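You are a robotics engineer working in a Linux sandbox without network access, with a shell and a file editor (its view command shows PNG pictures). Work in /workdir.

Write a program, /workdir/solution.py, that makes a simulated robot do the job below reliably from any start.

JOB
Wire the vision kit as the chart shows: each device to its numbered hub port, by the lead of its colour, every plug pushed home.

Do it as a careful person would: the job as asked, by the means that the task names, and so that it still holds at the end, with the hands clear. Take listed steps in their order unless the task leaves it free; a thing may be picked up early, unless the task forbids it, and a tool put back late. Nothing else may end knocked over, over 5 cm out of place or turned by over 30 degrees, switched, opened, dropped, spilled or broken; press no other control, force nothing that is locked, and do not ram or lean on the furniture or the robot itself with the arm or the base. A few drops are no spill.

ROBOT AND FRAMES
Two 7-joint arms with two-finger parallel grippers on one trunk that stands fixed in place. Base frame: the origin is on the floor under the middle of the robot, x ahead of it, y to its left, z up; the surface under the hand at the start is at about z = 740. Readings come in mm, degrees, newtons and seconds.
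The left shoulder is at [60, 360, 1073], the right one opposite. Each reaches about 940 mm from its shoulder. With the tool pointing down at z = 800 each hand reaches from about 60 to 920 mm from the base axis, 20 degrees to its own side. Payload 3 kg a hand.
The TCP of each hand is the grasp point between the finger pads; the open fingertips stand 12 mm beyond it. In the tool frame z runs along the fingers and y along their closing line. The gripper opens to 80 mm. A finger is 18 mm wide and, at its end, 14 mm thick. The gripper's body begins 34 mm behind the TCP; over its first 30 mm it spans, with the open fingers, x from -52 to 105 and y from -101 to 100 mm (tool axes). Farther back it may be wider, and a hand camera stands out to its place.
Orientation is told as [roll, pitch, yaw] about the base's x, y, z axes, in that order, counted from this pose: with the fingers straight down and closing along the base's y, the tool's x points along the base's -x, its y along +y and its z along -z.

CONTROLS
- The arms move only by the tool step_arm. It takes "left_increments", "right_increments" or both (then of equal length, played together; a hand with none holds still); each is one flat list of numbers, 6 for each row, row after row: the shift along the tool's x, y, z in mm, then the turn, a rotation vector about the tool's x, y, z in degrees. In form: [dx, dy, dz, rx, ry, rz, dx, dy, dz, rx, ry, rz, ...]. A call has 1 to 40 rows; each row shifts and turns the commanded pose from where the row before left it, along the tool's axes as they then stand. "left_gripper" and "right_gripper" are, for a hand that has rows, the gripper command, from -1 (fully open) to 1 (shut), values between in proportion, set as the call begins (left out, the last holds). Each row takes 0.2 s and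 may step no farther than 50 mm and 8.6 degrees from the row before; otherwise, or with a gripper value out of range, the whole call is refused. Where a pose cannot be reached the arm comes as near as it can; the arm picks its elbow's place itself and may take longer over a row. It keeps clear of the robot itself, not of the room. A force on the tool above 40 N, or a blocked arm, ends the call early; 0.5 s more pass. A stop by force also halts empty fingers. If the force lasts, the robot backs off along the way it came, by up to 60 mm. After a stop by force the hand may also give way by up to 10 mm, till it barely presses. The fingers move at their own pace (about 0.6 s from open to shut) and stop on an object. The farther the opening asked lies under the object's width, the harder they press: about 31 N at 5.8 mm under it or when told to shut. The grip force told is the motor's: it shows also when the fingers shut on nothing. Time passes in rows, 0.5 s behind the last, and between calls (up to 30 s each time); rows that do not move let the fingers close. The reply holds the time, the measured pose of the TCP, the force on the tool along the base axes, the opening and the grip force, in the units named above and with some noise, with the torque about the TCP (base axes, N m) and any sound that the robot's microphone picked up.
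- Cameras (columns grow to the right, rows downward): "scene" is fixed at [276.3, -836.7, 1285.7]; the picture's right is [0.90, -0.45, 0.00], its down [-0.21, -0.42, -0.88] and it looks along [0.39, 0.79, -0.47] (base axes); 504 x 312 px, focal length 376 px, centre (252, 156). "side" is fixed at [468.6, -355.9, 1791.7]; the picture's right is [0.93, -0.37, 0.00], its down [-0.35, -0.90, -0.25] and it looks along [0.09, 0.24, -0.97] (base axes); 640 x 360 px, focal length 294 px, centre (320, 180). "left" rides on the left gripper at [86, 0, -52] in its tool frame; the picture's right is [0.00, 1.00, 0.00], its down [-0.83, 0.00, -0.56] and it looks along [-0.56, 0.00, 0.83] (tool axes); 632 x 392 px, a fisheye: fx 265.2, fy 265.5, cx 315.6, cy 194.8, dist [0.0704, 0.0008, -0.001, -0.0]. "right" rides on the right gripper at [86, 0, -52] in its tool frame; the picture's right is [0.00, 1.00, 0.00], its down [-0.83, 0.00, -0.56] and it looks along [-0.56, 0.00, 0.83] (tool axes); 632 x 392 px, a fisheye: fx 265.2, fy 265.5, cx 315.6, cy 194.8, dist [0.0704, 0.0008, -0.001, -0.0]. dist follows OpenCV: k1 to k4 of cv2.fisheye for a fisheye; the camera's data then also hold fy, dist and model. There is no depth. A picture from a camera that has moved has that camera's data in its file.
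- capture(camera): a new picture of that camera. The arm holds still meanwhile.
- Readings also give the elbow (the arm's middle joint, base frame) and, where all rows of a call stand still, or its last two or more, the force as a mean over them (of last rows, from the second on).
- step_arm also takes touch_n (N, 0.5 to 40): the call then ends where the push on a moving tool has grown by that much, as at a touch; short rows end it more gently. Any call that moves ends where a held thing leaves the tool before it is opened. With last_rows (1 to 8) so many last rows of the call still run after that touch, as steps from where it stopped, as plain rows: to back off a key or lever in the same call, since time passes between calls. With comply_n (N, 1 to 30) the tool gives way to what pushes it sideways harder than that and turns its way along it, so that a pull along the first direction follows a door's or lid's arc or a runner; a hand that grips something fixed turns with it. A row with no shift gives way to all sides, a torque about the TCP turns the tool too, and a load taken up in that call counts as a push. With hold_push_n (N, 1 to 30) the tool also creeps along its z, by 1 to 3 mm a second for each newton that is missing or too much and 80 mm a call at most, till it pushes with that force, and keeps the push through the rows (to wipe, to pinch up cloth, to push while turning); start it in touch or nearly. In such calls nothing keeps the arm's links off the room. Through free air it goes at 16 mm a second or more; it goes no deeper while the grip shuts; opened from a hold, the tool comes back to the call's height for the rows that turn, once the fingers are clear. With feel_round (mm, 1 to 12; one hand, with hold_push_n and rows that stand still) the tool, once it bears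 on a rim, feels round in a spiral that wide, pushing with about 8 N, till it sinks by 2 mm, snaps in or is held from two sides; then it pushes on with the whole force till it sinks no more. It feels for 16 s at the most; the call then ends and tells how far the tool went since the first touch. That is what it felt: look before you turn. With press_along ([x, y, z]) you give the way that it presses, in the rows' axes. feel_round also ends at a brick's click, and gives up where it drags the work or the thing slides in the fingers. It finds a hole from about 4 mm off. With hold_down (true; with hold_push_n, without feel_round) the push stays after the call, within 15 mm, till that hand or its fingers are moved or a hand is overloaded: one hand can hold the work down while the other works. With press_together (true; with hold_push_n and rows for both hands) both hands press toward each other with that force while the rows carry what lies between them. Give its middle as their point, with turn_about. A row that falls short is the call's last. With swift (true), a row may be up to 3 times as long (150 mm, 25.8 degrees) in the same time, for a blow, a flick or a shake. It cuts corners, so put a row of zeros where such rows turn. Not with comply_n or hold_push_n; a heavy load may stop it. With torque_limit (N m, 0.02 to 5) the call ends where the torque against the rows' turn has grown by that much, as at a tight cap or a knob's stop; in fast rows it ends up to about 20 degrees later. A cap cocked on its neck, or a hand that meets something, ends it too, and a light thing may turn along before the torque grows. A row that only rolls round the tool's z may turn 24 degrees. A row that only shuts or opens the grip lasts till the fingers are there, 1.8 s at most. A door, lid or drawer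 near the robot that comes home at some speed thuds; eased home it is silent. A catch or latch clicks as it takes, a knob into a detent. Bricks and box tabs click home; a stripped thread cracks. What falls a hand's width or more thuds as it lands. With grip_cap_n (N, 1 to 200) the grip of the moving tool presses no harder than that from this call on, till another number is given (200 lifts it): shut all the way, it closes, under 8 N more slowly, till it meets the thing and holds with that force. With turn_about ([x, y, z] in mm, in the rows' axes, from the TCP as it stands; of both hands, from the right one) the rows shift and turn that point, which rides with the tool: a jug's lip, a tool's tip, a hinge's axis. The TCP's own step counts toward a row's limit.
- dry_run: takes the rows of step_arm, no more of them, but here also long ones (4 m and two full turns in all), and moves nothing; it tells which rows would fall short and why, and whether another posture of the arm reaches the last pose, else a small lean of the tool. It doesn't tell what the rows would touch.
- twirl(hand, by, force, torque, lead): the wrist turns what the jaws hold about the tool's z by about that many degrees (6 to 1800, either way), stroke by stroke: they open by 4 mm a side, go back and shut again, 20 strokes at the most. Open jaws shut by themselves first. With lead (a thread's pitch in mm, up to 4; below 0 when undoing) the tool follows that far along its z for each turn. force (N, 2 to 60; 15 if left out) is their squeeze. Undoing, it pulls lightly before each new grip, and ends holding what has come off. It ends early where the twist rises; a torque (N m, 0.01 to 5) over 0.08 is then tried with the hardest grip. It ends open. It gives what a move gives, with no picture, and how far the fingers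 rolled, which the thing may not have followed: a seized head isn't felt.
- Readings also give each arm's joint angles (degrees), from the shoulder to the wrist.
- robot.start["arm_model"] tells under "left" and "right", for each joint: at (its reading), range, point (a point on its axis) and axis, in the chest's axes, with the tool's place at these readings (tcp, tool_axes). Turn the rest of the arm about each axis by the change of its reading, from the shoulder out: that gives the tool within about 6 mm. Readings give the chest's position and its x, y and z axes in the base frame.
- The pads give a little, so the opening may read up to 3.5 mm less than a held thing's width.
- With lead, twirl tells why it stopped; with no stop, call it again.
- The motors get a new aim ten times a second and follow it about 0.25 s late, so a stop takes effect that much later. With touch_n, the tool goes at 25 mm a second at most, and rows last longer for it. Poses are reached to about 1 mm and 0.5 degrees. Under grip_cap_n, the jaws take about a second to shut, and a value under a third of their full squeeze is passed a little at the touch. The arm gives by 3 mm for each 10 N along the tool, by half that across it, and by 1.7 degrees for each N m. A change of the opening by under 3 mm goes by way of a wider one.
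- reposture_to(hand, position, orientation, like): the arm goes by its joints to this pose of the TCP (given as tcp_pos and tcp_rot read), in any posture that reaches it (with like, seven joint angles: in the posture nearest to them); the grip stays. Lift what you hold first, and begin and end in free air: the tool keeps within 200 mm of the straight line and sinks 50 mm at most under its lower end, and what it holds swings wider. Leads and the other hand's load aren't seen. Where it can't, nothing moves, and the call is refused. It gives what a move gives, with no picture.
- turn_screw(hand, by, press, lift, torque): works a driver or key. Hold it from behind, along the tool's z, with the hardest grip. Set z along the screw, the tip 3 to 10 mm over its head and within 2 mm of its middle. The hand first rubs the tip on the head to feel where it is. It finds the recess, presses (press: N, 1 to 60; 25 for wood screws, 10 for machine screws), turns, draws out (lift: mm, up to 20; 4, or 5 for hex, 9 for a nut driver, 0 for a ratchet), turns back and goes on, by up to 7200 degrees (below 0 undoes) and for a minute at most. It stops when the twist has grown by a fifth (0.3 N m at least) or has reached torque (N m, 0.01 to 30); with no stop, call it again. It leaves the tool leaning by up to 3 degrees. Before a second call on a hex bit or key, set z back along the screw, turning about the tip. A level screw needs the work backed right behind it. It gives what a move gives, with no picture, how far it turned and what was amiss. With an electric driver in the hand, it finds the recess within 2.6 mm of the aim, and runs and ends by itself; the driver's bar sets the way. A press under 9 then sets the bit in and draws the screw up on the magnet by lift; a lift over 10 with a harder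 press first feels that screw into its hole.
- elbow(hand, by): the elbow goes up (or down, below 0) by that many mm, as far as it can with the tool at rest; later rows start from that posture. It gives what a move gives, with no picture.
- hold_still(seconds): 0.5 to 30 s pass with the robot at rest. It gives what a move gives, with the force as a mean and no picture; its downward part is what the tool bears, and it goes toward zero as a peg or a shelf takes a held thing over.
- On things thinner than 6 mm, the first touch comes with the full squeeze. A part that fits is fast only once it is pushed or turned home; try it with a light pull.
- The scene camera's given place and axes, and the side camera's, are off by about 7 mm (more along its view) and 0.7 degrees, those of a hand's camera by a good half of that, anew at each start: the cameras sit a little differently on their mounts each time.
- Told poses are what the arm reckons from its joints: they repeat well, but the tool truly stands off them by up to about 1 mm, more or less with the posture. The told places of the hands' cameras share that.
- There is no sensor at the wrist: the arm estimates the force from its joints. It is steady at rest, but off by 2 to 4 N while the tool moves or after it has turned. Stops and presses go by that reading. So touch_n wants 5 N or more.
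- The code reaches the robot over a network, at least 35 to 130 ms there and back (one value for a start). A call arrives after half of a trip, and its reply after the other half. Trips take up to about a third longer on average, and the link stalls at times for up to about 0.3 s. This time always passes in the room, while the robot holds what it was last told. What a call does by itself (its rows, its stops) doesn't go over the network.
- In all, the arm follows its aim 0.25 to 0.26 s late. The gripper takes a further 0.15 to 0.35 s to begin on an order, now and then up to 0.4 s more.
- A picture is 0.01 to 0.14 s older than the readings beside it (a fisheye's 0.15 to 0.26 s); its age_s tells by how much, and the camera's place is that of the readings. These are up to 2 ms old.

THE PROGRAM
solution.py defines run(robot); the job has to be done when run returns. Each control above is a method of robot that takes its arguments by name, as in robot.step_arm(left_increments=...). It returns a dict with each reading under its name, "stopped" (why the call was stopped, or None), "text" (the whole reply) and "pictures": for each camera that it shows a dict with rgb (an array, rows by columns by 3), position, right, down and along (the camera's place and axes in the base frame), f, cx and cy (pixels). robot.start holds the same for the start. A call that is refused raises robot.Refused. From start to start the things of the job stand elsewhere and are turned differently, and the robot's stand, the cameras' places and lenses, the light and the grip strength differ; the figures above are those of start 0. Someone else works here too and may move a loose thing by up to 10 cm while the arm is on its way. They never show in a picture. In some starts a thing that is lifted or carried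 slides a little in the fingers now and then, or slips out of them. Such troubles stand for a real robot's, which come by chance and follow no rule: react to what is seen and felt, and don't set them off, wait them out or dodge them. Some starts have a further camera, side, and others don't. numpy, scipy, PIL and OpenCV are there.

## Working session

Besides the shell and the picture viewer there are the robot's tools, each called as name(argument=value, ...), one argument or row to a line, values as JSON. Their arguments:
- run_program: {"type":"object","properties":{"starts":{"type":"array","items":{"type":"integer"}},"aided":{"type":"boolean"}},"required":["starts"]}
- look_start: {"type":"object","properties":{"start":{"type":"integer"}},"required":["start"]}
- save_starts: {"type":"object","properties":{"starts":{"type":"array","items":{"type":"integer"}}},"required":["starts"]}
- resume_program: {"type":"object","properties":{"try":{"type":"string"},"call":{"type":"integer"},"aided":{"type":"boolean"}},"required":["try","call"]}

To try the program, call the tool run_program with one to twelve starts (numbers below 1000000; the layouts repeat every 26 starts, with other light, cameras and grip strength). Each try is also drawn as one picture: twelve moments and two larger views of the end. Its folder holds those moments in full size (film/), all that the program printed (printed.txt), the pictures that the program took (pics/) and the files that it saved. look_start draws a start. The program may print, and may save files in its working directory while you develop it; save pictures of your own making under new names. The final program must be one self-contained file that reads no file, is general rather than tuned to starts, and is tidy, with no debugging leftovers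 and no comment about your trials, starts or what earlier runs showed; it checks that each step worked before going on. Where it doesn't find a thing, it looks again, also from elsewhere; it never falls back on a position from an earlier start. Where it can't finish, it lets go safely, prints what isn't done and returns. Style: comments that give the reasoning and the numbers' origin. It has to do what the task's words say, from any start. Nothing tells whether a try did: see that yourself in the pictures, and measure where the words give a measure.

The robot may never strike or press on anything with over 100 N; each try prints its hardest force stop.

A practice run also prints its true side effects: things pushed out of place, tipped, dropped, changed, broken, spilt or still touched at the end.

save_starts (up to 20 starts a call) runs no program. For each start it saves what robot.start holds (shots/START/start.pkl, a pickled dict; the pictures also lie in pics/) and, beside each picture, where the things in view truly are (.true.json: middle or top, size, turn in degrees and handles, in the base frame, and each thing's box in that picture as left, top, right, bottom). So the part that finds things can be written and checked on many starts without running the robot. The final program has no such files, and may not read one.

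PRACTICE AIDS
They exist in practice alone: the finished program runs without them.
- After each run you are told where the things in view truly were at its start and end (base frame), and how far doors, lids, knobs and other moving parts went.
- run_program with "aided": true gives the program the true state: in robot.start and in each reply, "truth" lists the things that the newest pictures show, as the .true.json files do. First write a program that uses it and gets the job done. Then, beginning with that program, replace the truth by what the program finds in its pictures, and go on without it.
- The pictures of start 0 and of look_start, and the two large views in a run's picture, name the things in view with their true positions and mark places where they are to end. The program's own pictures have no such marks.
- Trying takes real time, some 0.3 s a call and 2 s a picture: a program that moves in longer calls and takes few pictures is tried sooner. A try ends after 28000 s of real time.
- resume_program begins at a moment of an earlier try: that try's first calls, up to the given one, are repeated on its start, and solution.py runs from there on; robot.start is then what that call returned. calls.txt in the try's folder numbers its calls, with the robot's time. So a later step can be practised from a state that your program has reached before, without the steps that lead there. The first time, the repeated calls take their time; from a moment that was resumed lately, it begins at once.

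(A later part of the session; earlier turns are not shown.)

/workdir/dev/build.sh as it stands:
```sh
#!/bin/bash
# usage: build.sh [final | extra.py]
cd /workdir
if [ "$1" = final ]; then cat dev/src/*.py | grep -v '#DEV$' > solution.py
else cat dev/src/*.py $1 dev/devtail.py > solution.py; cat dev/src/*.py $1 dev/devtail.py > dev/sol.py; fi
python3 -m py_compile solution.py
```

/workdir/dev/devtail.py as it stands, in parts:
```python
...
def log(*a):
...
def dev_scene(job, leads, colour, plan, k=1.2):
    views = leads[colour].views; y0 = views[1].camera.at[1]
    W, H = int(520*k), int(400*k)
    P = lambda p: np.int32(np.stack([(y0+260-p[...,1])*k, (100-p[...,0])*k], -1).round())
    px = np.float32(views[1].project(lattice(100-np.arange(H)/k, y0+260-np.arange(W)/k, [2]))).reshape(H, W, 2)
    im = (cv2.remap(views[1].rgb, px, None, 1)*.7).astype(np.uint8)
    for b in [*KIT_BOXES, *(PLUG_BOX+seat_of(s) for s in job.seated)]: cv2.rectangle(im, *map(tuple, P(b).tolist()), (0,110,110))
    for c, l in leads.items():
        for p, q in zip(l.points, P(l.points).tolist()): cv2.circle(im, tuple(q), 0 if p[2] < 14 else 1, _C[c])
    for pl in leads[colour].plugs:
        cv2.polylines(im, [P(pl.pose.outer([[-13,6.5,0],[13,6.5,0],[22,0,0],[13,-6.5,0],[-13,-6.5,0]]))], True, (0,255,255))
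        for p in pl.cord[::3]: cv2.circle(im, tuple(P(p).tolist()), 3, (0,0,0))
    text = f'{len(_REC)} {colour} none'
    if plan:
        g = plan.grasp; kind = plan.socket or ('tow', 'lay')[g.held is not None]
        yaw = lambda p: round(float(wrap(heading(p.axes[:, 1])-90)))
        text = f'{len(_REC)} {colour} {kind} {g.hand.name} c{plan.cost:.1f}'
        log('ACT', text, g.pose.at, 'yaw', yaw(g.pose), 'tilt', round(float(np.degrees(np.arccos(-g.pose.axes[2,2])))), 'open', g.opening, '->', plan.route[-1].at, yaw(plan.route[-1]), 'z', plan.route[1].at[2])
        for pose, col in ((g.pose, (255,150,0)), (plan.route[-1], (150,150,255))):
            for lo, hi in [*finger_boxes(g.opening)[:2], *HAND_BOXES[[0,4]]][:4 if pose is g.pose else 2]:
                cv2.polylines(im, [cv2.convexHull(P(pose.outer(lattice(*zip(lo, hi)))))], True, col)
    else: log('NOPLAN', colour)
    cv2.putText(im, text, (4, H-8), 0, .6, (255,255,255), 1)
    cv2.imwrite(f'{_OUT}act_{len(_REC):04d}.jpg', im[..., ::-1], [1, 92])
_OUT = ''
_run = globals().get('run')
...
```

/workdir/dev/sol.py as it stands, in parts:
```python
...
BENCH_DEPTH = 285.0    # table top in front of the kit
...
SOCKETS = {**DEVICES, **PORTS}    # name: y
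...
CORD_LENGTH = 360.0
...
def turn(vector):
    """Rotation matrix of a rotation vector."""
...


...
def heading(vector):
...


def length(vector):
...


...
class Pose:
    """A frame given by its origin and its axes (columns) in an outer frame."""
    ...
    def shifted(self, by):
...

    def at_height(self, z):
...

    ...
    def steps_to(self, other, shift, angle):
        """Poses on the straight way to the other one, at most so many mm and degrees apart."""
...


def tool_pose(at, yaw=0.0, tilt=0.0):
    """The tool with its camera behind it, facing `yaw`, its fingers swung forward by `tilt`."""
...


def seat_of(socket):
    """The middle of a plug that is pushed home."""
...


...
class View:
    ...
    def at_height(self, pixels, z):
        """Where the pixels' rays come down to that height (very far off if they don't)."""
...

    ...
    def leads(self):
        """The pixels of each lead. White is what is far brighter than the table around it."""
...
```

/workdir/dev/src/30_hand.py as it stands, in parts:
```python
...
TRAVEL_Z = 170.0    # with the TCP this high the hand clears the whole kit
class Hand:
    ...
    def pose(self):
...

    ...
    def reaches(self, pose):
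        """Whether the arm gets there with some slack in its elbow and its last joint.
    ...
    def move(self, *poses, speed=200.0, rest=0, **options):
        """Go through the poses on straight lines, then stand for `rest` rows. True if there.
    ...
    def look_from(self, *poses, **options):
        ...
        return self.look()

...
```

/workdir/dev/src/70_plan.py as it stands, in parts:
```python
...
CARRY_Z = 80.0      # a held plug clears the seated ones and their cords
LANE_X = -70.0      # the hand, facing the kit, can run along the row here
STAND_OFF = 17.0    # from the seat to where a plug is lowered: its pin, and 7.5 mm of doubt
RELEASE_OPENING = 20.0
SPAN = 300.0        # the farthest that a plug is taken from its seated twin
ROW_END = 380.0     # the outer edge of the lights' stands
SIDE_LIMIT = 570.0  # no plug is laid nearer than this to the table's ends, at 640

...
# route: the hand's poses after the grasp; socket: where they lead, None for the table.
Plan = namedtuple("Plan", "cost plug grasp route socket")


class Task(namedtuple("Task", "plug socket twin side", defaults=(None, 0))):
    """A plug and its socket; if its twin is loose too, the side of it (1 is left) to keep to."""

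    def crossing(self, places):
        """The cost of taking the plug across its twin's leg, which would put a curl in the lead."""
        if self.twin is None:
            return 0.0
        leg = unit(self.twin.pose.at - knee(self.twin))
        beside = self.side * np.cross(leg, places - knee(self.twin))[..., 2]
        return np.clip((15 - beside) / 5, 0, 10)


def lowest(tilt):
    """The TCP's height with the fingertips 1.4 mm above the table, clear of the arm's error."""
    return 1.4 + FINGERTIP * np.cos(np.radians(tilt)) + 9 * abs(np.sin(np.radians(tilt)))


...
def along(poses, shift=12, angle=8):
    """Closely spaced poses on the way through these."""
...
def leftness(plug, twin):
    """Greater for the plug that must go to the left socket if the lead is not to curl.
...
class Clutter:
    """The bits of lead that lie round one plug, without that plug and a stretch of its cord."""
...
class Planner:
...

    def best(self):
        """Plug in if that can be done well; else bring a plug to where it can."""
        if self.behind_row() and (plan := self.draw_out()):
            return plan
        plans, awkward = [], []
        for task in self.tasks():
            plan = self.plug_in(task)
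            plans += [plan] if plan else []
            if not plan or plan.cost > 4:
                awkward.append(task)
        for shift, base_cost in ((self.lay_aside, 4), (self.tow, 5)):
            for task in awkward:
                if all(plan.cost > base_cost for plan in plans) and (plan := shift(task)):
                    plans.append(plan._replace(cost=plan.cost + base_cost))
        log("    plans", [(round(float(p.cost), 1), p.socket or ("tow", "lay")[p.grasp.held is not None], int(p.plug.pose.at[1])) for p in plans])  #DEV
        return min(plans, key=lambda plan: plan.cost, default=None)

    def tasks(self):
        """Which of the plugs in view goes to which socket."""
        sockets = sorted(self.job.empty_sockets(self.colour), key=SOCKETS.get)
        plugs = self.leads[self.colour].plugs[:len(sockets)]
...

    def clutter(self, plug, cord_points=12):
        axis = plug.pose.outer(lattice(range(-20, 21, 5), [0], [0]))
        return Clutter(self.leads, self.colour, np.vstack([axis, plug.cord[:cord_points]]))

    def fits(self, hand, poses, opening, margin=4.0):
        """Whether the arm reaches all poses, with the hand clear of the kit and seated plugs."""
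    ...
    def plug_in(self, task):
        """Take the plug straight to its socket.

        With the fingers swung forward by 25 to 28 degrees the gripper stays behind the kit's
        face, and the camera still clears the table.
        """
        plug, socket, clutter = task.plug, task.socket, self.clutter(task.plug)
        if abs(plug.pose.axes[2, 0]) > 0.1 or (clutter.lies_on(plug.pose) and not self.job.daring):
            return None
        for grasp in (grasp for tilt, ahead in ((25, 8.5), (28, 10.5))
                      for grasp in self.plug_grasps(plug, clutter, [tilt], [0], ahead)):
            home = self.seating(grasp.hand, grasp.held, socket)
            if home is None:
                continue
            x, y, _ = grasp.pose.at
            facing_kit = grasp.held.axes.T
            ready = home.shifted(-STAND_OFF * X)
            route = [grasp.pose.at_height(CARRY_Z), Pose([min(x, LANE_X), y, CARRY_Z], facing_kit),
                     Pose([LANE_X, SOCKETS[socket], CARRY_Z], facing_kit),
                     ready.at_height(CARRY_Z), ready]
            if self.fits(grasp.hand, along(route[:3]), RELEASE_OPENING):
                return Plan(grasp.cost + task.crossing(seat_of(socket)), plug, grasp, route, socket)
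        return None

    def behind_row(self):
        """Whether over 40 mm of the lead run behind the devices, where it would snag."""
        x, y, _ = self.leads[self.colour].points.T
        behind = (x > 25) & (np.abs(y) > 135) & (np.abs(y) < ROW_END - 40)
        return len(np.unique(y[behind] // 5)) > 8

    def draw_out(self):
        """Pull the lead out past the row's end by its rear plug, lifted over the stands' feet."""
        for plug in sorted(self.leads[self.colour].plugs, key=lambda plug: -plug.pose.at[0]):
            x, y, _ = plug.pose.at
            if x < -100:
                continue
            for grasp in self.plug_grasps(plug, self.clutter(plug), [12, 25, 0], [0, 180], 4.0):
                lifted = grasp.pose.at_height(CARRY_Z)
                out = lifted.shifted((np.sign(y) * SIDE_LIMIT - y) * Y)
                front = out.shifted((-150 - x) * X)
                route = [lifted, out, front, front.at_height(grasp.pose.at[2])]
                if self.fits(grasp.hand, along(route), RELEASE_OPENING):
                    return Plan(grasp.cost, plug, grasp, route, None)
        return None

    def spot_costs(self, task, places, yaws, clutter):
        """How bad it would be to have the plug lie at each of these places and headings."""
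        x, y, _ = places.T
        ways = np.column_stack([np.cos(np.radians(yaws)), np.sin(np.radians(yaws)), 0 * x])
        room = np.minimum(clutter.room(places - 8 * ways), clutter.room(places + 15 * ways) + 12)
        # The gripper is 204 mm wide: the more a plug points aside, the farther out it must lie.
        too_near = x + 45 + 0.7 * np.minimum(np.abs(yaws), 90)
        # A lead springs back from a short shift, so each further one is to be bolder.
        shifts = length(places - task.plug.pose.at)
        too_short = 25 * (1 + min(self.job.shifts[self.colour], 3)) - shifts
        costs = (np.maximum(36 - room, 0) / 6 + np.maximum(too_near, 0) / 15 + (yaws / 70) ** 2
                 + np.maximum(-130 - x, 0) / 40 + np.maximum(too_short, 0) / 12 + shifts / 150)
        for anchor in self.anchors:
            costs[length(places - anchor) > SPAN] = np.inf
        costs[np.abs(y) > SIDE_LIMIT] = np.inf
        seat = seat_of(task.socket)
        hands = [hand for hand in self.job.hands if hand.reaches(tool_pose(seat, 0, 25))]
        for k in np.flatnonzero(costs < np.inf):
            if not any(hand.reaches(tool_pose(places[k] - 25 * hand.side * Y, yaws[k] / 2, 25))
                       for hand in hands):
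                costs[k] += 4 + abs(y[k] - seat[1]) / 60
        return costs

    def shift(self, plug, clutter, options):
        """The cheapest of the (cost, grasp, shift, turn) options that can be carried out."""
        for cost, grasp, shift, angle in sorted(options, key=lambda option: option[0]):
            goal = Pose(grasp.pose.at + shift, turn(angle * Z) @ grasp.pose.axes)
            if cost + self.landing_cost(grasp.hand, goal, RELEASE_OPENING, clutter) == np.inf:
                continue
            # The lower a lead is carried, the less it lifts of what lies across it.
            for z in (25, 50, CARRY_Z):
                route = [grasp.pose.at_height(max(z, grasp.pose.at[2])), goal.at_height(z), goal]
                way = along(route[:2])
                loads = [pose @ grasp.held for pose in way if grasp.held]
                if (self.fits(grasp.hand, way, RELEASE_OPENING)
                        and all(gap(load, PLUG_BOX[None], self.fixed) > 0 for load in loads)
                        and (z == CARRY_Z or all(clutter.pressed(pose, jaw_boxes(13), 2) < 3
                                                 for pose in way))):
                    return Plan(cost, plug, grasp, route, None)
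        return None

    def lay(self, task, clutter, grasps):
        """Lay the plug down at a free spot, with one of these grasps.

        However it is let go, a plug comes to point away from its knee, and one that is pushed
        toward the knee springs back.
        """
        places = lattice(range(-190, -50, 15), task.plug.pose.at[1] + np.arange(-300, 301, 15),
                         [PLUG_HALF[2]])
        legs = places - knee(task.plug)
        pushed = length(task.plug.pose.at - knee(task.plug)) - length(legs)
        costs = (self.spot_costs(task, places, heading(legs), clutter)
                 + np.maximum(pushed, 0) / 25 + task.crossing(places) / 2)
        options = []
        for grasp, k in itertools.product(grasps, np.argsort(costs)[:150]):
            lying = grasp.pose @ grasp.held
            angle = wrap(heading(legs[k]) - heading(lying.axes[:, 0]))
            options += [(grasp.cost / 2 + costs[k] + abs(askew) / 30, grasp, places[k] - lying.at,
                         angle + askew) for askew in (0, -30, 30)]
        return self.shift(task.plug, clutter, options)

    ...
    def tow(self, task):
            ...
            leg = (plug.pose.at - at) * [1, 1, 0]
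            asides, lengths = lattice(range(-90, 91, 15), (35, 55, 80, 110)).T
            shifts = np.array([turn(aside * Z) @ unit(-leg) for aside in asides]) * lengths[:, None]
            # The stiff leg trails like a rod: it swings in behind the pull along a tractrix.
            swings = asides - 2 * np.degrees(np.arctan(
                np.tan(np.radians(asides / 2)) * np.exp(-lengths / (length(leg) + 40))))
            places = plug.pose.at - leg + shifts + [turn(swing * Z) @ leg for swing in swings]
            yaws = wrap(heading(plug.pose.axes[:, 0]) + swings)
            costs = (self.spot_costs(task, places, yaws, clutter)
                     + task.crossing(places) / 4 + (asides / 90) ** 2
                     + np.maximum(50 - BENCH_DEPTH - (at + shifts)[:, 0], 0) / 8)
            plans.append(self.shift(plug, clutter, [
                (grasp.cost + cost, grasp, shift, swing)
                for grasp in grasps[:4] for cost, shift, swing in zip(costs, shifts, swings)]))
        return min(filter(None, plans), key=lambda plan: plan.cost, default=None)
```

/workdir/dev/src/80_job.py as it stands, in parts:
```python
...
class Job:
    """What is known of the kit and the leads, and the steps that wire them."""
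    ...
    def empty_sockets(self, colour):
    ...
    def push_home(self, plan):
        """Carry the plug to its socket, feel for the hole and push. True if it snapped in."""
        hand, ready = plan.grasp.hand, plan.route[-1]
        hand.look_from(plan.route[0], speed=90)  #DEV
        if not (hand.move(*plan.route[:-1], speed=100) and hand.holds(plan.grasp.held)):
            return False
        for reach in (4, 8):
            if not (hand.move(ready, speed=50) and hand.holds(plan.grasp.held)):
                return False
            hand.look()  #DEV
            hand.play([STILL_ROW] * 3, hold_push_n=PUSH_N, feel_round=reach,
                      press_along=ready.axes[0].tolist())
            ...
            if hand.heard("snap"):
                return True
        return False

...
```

View /workdir/view/acts.png

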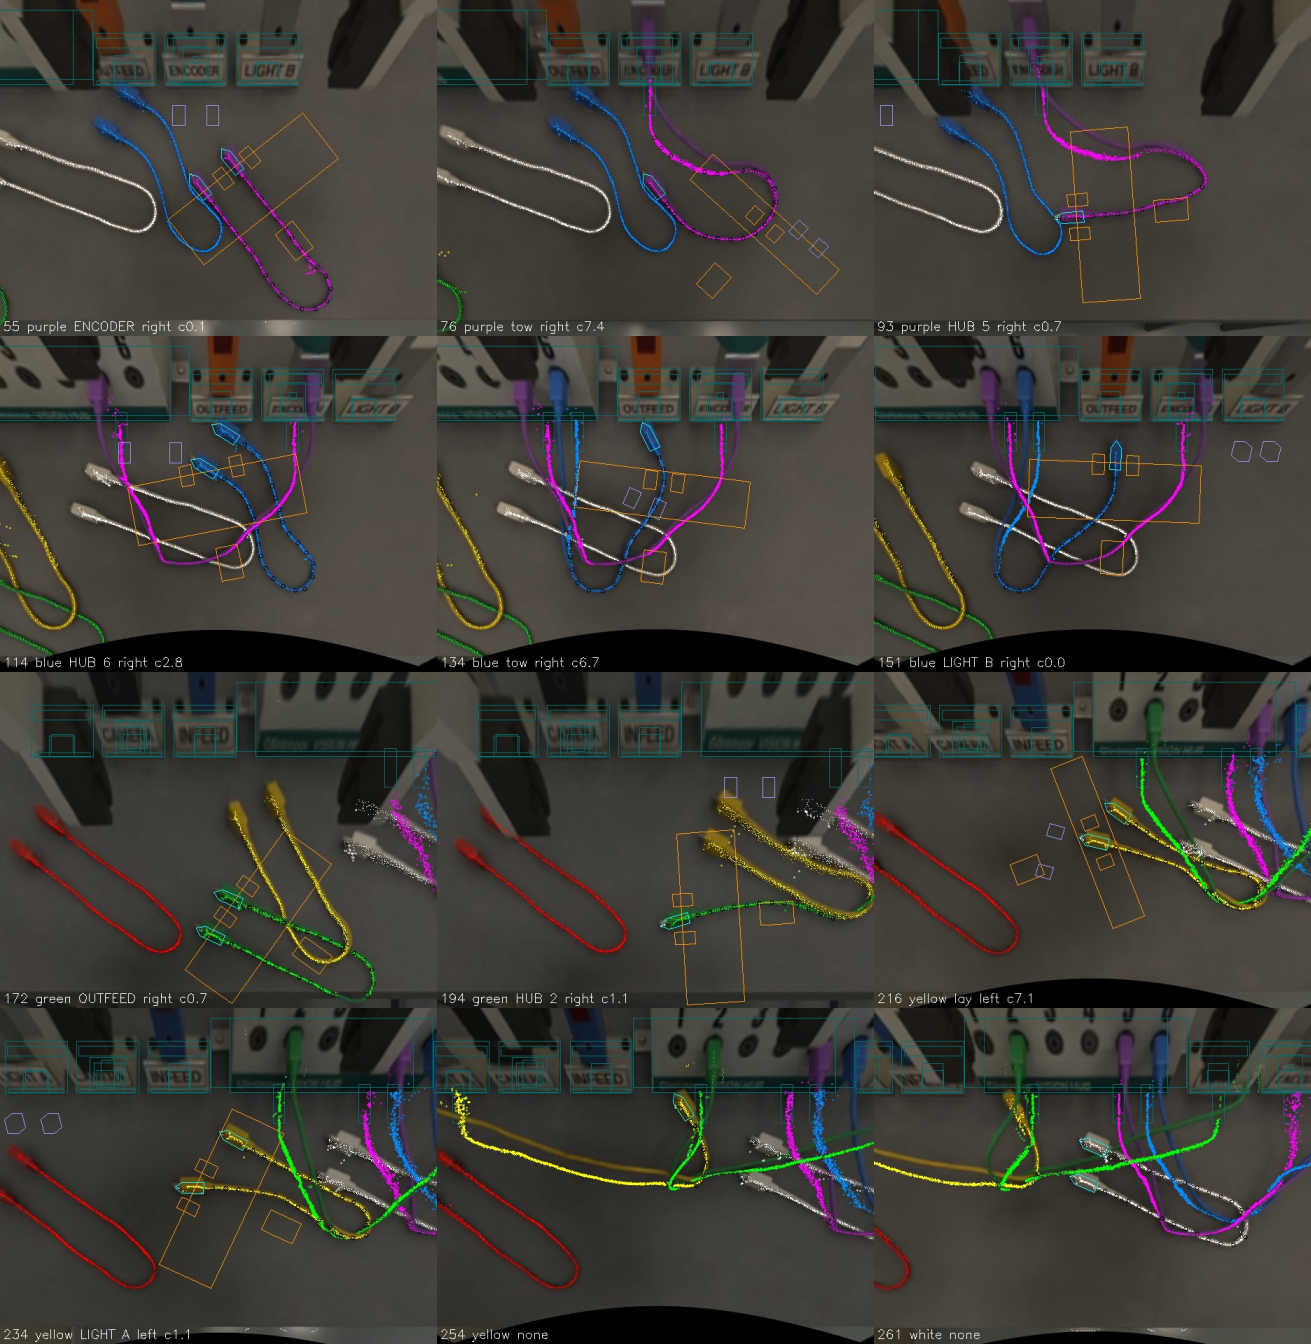

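```bash
cd /workdir/dev; cp -r src src_012; cat > ed.py <<'E'
D='/workdir/dev/src/'
def sub(f,a,b):
    t=open(D+f).read(); assert t.count(a)==1,(f,a,t.count(a)); open(D+f,'w').write(t.replace(a,b))
def span(f,a,b,new):
    t=open(D+f).read(); i=t.index(a); j=t.index(b,i+1) if b else len(t); open(D+f,'w').write(t[:i]+new+t[j:])
E
python3 - <<'E'
from ed import *
f='70_plan.py'
sub(f,"LANE_X = -70.0 ","HANG_Z = 440.0      # a lead that hangs from one plug clears the wired cords\nLANE_X = -70.0 ")
span(f,"class Task(","def lowest(","")
sub(f,'''Plan = namedtuple("Plan", "cost plug grasp route socket")
''','''Plan = namedtuple("Plan", "cost plug grasp route socket")
Task = namedtuple("Task", "cost plug socket")
''')
span(f,"    def best(","    def clutter(",'''    def best(self):
        """Plug in if that can be done well; else bring a plug to where it can."""
        plans = []
        for action, base_cost in ((self.plug_in, 0), (self.lay_aside, 5), (self.tow, 6)):
            for task in self.tasks():
                if all(plan.cost > base_cost + task.cost for plan in plans) and (plan := action(task)):
                    plans.append(plan._replace(cost=plan.cost + base_cost + task.cost))
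        log("    plans", [(round(float(p.cost), 1), p.socket or ("tow", "lay")[p.grasp.held is not None], int(p.plug.pose.at[1])) for p in plans])  #DEV
        return min(plans, key=lambda plan: plan.cost, default=None)

    def tasks(self):
        """Each plug in view with each socket that it may go to."""
        sockets = sorted(self.job.empty_sockets(self.colour), key=SOCKETS.get)
        plugs = self.leads[self.colour].plugs[:len(sockets)]
        scores = [leftness(plug, twin) for plug, twin in zip(plugs, plugs[::-1])]
        suited = [sockets[-1 if 2 * score > sum(scores) else 0] for score in scores]
        return [Task(1.0 * (socket != own), plug, socket)
                for plug, own in zip(plugs, suited) for socket in sockets]

''')
span(f,"            x, y, _ = grasp.pose.at\n            facing_kit","    def behind_row(",'''            x, y, _ = grasp.pose.at
            facing_kit = grasp.held.axes.T
            lifted, ready = grasp.pose.at_height(CARRY_Z), home.shifted(-STAND_OFF * X)
            lane = Pose([LANE_X, SOCKETS[socket], CARRY_Z], facing_kit)
            ways = ([(0, [Pose([min(x, LANE_X), y, CARRY_Z], facing_kit)])] if self.anchors
                    else self.hoists(lifted, lane, socket))
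            for cost, way in ways:
                if self.fits(grasp.hand, along([lifted, *way, lane], 25), RELEASE_OPENING):
                    route = [lifted, *way, lane, ready.at_height(CARRY_Z), ready]
                    if not self.anchors: log("      aim", socket, (way[2].at).round(), cost)  #DEV
                    return Plan(grasp.cost + cost, plug, grasp, route, socket)
        return None

    def hoists(self, lifted, lane, socket):
        """Ways to the lane that lift the lead free and lay its other plug in the open, with costs.

        The hand comes down in an arc from above that spot, so the plug trails on a taut cord.
        """
        other = next(name for name in self.job.wiring[self.colour] if name != socket)
        side = np.sign(SOCKETS[other] - SOCKETS[socket])
        yaws = side * np.arange(95, 121, 3.0)
        ways = np.array([turn(yaw * Z) @ X for yaw in yaws])
        foot = lane.at * [1, 1, 0]
        clutter = Clutter({c: lead for c, lead in self.leads.items() if c != self.colour}, None, foot[None])
        costs = self.spot_costs(other, foot + 310 * ways, yaws, clutter)
        hoists = []
        for k in np.argsort(costs):
            arc = [Pose(foot + 370 * (1 - np.sin(a)) * ways[k] + 50 * np.cos(a) * X
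                        + (CARRY_Z + (HANG_Z - CARRY_Z) * np.cos(a)) * Z, lane.axes)
                   for a in np.radians([0, 22, 45, 67])]
            top = Pose([min(lifted.at[0], -120), lifted.at[1], HANG_Z], lane.axes)
            hoists.append((costs[k] / 3, [lifted.at_height(TRAVEL_Z), top, *arc]))
        return hoists

''')
span(f,"    def behind_row(","    def spot_costs(","")
span(f,"    def spot_costs(","    def shift(",'''    def spot_costs(self, socket, places, yaws, clutter):
        """How bad it would be to have the plug for that socket lie at these places and headings."""
        x, y, _ = places.T
        ways = np.column_stack([np.cos(np.radians(yaws)), np.sin(np.radians(yaws)), 0 * x])
        room = np.minimum(clutter.room(places - 8 * ways), clutter.room(places + 15 * ways) + 12)
        # The gripper is 204 mm wide: the more a plug points aside, the farther out it must lie.
        too_near = x + 45 + 0.7 * np.minimum(np.abs(yaws), 90)
        costs = (np.maximum(40 - room, 0) / 6 + np.maximum(too_near, 0) / 15 + (yaws / 100) ** 2
                 + np.maximum(-170 - x, 0) / 25)
        for anchor in self.anchors:
            costs[length(places - anchor) > SPAN] = np.inf
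        costs[np.abs(y) > SIDE_LIMIT] = np.inf
        seat = seat_of(socket)
        hands = [hand for hand in self.job.hands if hand.reaches(tool_pose(seat, 0, 25))]
        for k in np.flatnonzero(costs < np.inf):
            if not any(hand.reaches(tool_pose(places[k] - 25 * hand.side * Y, yaws[k] * 0.75, 25))
                       for hand in hands):
                costs[k] += 4 + abs(y[k] - seat[1]) / 60
        return costs

    def shift_costs(self, task, places, yaws, clutter):
        """The costs of shifting the plug there. If it sprang back before, it is to go farther."""
        shifts = length(places - task.plug.pose.at)
        too_short = 25 * (1 + min(self.job.shifts[self.colour], 3)) - shifts
        return (self.spot_costs(task.socket, places, yaws, clutter)
                + np.maximum(too_short, 0) / 12 + shifts / 150)

''')
sub(f,"""        costs = (self.spot_costs(task, places, heading(legs), clutter)
                 + np.maximum(pushed, 0) / 25 + task.crossing(places) / 2)
""","""        costs = self.shift_costs(task, places, heading(legs), clutter) + np.maximum(pushed, 0) / 25
""")
sub(f,"""            costs = (self.spot_costs(task, places, yaws, clutter)
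                     + task.crossing(places) / 4 + (asides / 90) ** 2
                     + np.maximum(50 - BENCH_DEPTH - (at + shifts)[:, 0], 0) / 8)
""","""            costs = (self.shift_costs(task, places, yaws, clutter) + (asides / 90) ** 2
                     + np.maximum(50 - BENCH_DEPTH - (at + shifts)[:, 0], 0) / 8)
            for anchor in self.anchors:
                # The rest of the cord must stay slack, or it pulls the seated plug out.
                costs[length(at + shifts - anchor) > CORD_LENGTH - 5 * k] = np.inf
""")
sub(f,"SPAN = 300.0 ","SPAN = 350.0 ")
sub(f,"ROW_END = 380.0     # the outer edge of the lights' stands\n","")
f='80_job.py'
sub(f,"""        hand.look_from(plan.route[0], speed=90)  #DEV
        if not (hand.move(*plan.route[:-1], speed=100)""","""        if len(plan.route) > 6: plan = dev_hoist(self, plan)  #DEV
        if not (hand.move(*plan.route[:-1], speed=120)""")
t=open('devtail.py').read()
t=t.replace("_OUT = ''","""def dev_hoist(job, plan):
    h = plan.grasp.hand; ims = []
    r = plan.route
    for part in (r[:2], [r[1].steps_to(r[2], 150, 999)[0]], r[2:3], r[3:4], r[4:6]):
        h.move(*part, speed=120)
        ims.append(h.robot.capture(camera='scene')['pictures']['scene']['rgb'][:, 90:420])
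    cv2.imwrite(f'{_OUT}hoist_{len(_REC):04d}.jpg', np.hstack(ims)[..., ::-1], [1, 92])
    return plan._replace(route=r[6:])
_OUT = ''""")
t=t.replace("    text = f'{len(_REC)} {colour} none'\n","    text = f'{len(_REC)} {colour} none'\n")
open('devtail.py','w').write(t)
E
cat > x1.py <<'E'

def _order(self):
    cs=[c for c in ('green','white','yellow','blue','purple','red') if self.empty_sockets(c)]
    return sorted(cs,key=lambda c:len(self.empty_sockets(c)))
Job.order=_order
MOST_ACTIONS=20
E
./build.sh dev/x1.py
```

```text
(no output)
```

run_program(
  starts=[11,3,5],
  aided=true,
)

```text
start 11: the program crashed; ended at 222 s after 135 calls; force stops 0; side effects: vision white lead b is still touched; picture: runs/013_start11/film.png
truly, at the start (base frame, mm): yellow lead middle [618.0, -45.0, 744.0]; yellow plug middle [709.0, 31.0, 746.0], turned -63.0 degrees; yellow plug middle [731.0, -12.0, 746.0], turned -63.0 degrees; red lead middle [618.0, 172.0, 743.0]; red plug middle [668.0, 279.0, 746.0], turned -37.0 degrees; red plug middle [707.0, 250.0, 746.0], turned -37.0 degrees; white lead middle [662.0, -229.0, 743.0]; white plug middle [678.0, -113.0, 746.0], turned -20.0 degrees; white plug middle [723.0, -129.0, 746.0], turned -20.0 degrees; green lead middle [549.0, -56.0, 743.0]; green plug middle [576.0, 60.0, 746.0], turned -25.0 degrees; green plug middle [619.0, 39.0, 747.0], turned -24.0 degrees; purple lead middle [591.0, -451.0, 743.0]; purple plug middle [667.0, -361.0, 746.0], turned -52.0 degrees; purple plug middle [696.0, -399.0, 746.0], turned -52.0 degrees; blue lead middle [667.0, -333.0, 743.0]
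truly, at the end (base frame, mm): yellow lead middle [603.0, 9.0, 743.0]; yellow plug middle [716.0, 41.0, 746.0], turned -87.0 degrees; yellow plug middle [721.0, -5.0, 746.0], turned -87.0 degrees; red lead middle [623.0, 168.0, 743.0]; red plug middle [668.0, 278.0, 746.0], turned -35.0 degrees; red plug middle [707.0, 250.0, 746.0], turned -37.0 degrees; white lead middle [627.0, -54.0, 753.0]; white plug middle [591.0, 117.0, 747.0], turned 7.0 degrees; white plug middle [732.0, -107.0, 826.0], turned -68.0 degrees; green lead middle [677.0, -160.0, 761.0]; green plug middle [776.0, -49.0, 785.0], turned -90.0 degrees; green plug middle [776.0, -270.0, 785.0], turned -90.0 degrees; purple lead middle [591.0, -451.0, 743.0]; purple plug middle [667.0, -361.0, 746.0], turned -52.0 degrees; purple plug middle [696.0, -399.0, 746.0], turned -52.0 degrees; blue lead middle [667.0, -333.0, 743.0]
Traceback (most recent call last):
  File "solution.py", line 1610, in run
    try: _run(_Recorder(robot))
         ~~~~^^^^^^^^^^^^^^^^^^
  File "solution.py", line 1539, in run
    job.wire()
    ~~~~~~~~^^
  File "solution.py", line 1516, in wire
    if any(self.act(colour) for colour in self.order()):
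       ~~~^^^^^^^^^^^^^^^^^^^^^^^^^^^^^^^^^^^^^^^^^^^^^
  File "solution.py", line 1516, in <genexpr>
    if any(self.act(colour) for colour in self.order()):
           ~~~~~~~~^^^^^^^^
  File "solution.py", line 1499, in act
    self.lay_down(plan, planner)
    ~~~~~~~~~~~~~^^^^^^^^^^^^^^^
  File "solution.py", line 1473, in lay_down
    task = Task(plan.plug._replace(pose=grasp.pose @ grasp.held), plan.socket)
TypeError: Task.__new__() missing 1 required positional argument: 'socket'

start 3: the program ran to its end; ended at 762 s after 487 calls; force stops 0; side effects: none; picture: runs/013_start3/film.png
truly, at the start (base frame, mm): yellow lead middle [623.0, 96.0, 743.0]; yellow plug middle [707.0, 179.0, 746.0], turned -57.0 degrees; yellow plug middle [733.0, 138.0, 746.0], turned -57.0 degrees; red lead middle [844.0, 341.0, 746.0]; red plug middle [814.0, 459.0, 747.0], turned -11.0 degrees; red plug middle [861.0, 449.0, 746.0], turned -11.0 degrees; white lead middle [596.0, -49.0, 743.0]; white plug middle [681.0, 33.0, 746.0], turned -58.0 degrees; white plug middle [707.0, -7.0, 746.0], turned -58.0 degrees; green lead middle [645.0, 237.0, 743.0]; green plug middle [751.0, 290.0, 746.0], turned -75.0 degrees; green plug middle [763.0, 244.0, 746.0], turned -75.0 degrees; purple lead middle [685.0, -312.0, 743.0]; purple plug middle [732.0, -203.0, 746.0], turned -35.0 degrees; purple plug middle [771.0, -231.0, 746.0], turned -35.0 degrees; blue lead middle [634.0, -194.0, 743.0]
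truly, at the end (base frame, mm): yellow lead middle [683.0, 258.0, 765.0]; yellow plug middle [775.0, 389.0, 785.0], turned -87.0 degrees; yellow plug middle [776.0, 135.0, 785.0], turned -90.0 degrees; red lead middle [844.0, 341.0, 746.0]; red plug middle [814.0, 459.0, 747.0], turned -11.0 degrees; red plug middle [861.0, 449.0, 746.0], turned -11.0 degrees; white lead middle [672.0, 125.0, 762.0]; white plug middle [776.0, 220.0, 785.0], turned -90.0 degrees; white plug middle [776.0, 33.0, 785.0], turned -90.0 degrees; green lead middle [678.0, -13.0, 760.0]; green plug middle [776.0, 101.0, 785.0], turned -90.0 degrees; green plug middle [776.0, -120.0, 785.0], turned -90.0 degrees; purple lead middle [622.0, 12.0, 753.0]; purple plug middle [775.0, -1.0, 785.0], turned -90.0 degrees; purple plug middle [603.0, -115.0, 746.0], turned -149.0 degrees; blue lead middle [665.0, -174.0, 757.0]
Stopped: too many attempts failed
Not done: red plug in CAMERA, red plug in HUB 3, purple plug in ENCODER

start 5: the program ran to its end; ended at 813 s after 519 calls; force stops 0; side effects: none; picture: runs/013_start5/film.png
truly, at the start (base frame, mm): yellow lead middle [603.0, 30.0, 743.0]; yellow plug middle [713.0, 72.0, 746.0], turned -81.0 degrees; yellow plug middle [720.0, 24.0, 746.0], turned -81.0 degrees; red lead middle [591.0, 174.0, 743.0]; red plug middle [627.0, 287.0, 746.0], turned -30.0 degrees; red plug middle [669.0, 263.0, 746.0], turned -30.0 degrees; white lead middle [648.0, -145.0, 743.0]; white plug middle [720.0, -52.0, 746.0], turned -50.0 degrees; white plug middle [751.0, -88.0, 746.0], turned -50.0 degrees; green lead middle [658.0, 65.0, 746.0]; green plug middle [699.0, 173.0, 746.0], turned -27.0 degrees; green plug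 middle [742.0, 151.0, 746.0], turned -27.0 degrees; purple lead middle [591.0, -384.0, 743.0]; purple plug middle [689.0, -317.0, 747.0], turned -66.0 degrees; purple plug middle [707.0, -361.0, 746.0], turned -68.0 degrees; blue lead middle [676.0, -268.0, 743.0]
truly, at the end (base frame, mm): yellow lead middle [683.0, 159.0, 765.0]; yellow plug middle [775.0, 289.0, 785.0], turned -86.0 degrees; yellow plug middle [776.0, 35.0, 785.0], turned -90.0 degrees; red lead middle [622.0, 144.0, 752.0]; red plug middle [776.0, 205.0, 785.0], turned -89.0 degrees; red plug middle [594.0, -27.0, 746.0], turned -178.0 degrees; white lead middle [672.0, 27.0, 761.0]; white plug middle [776.0, 120.0, 785.0], turned -90.0 degrees; white plug middle [776.0, -67.0, 785.0], turned -90.0 degrees; green lead middle [677.0, -105.0, 761.0]; green plug middle [775.0, 1.0, 786.0], turned -90.0 degrees; green plug middle [775.0, -220.0, 784.0], turned -90.0 degrees; purple lead middle [674.0, -202.0, 762.0]; purple plug middle [776.0, -101.0, 785.0], turned -90.0 degrees; purple plug middle [776.0, -305.0, 785.0], turned -90.0 degrees; blue lead middle [683.0, -257.0, 765.0]
Stopped: too many attempts failed
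Not done: red plug in HUB 3
```

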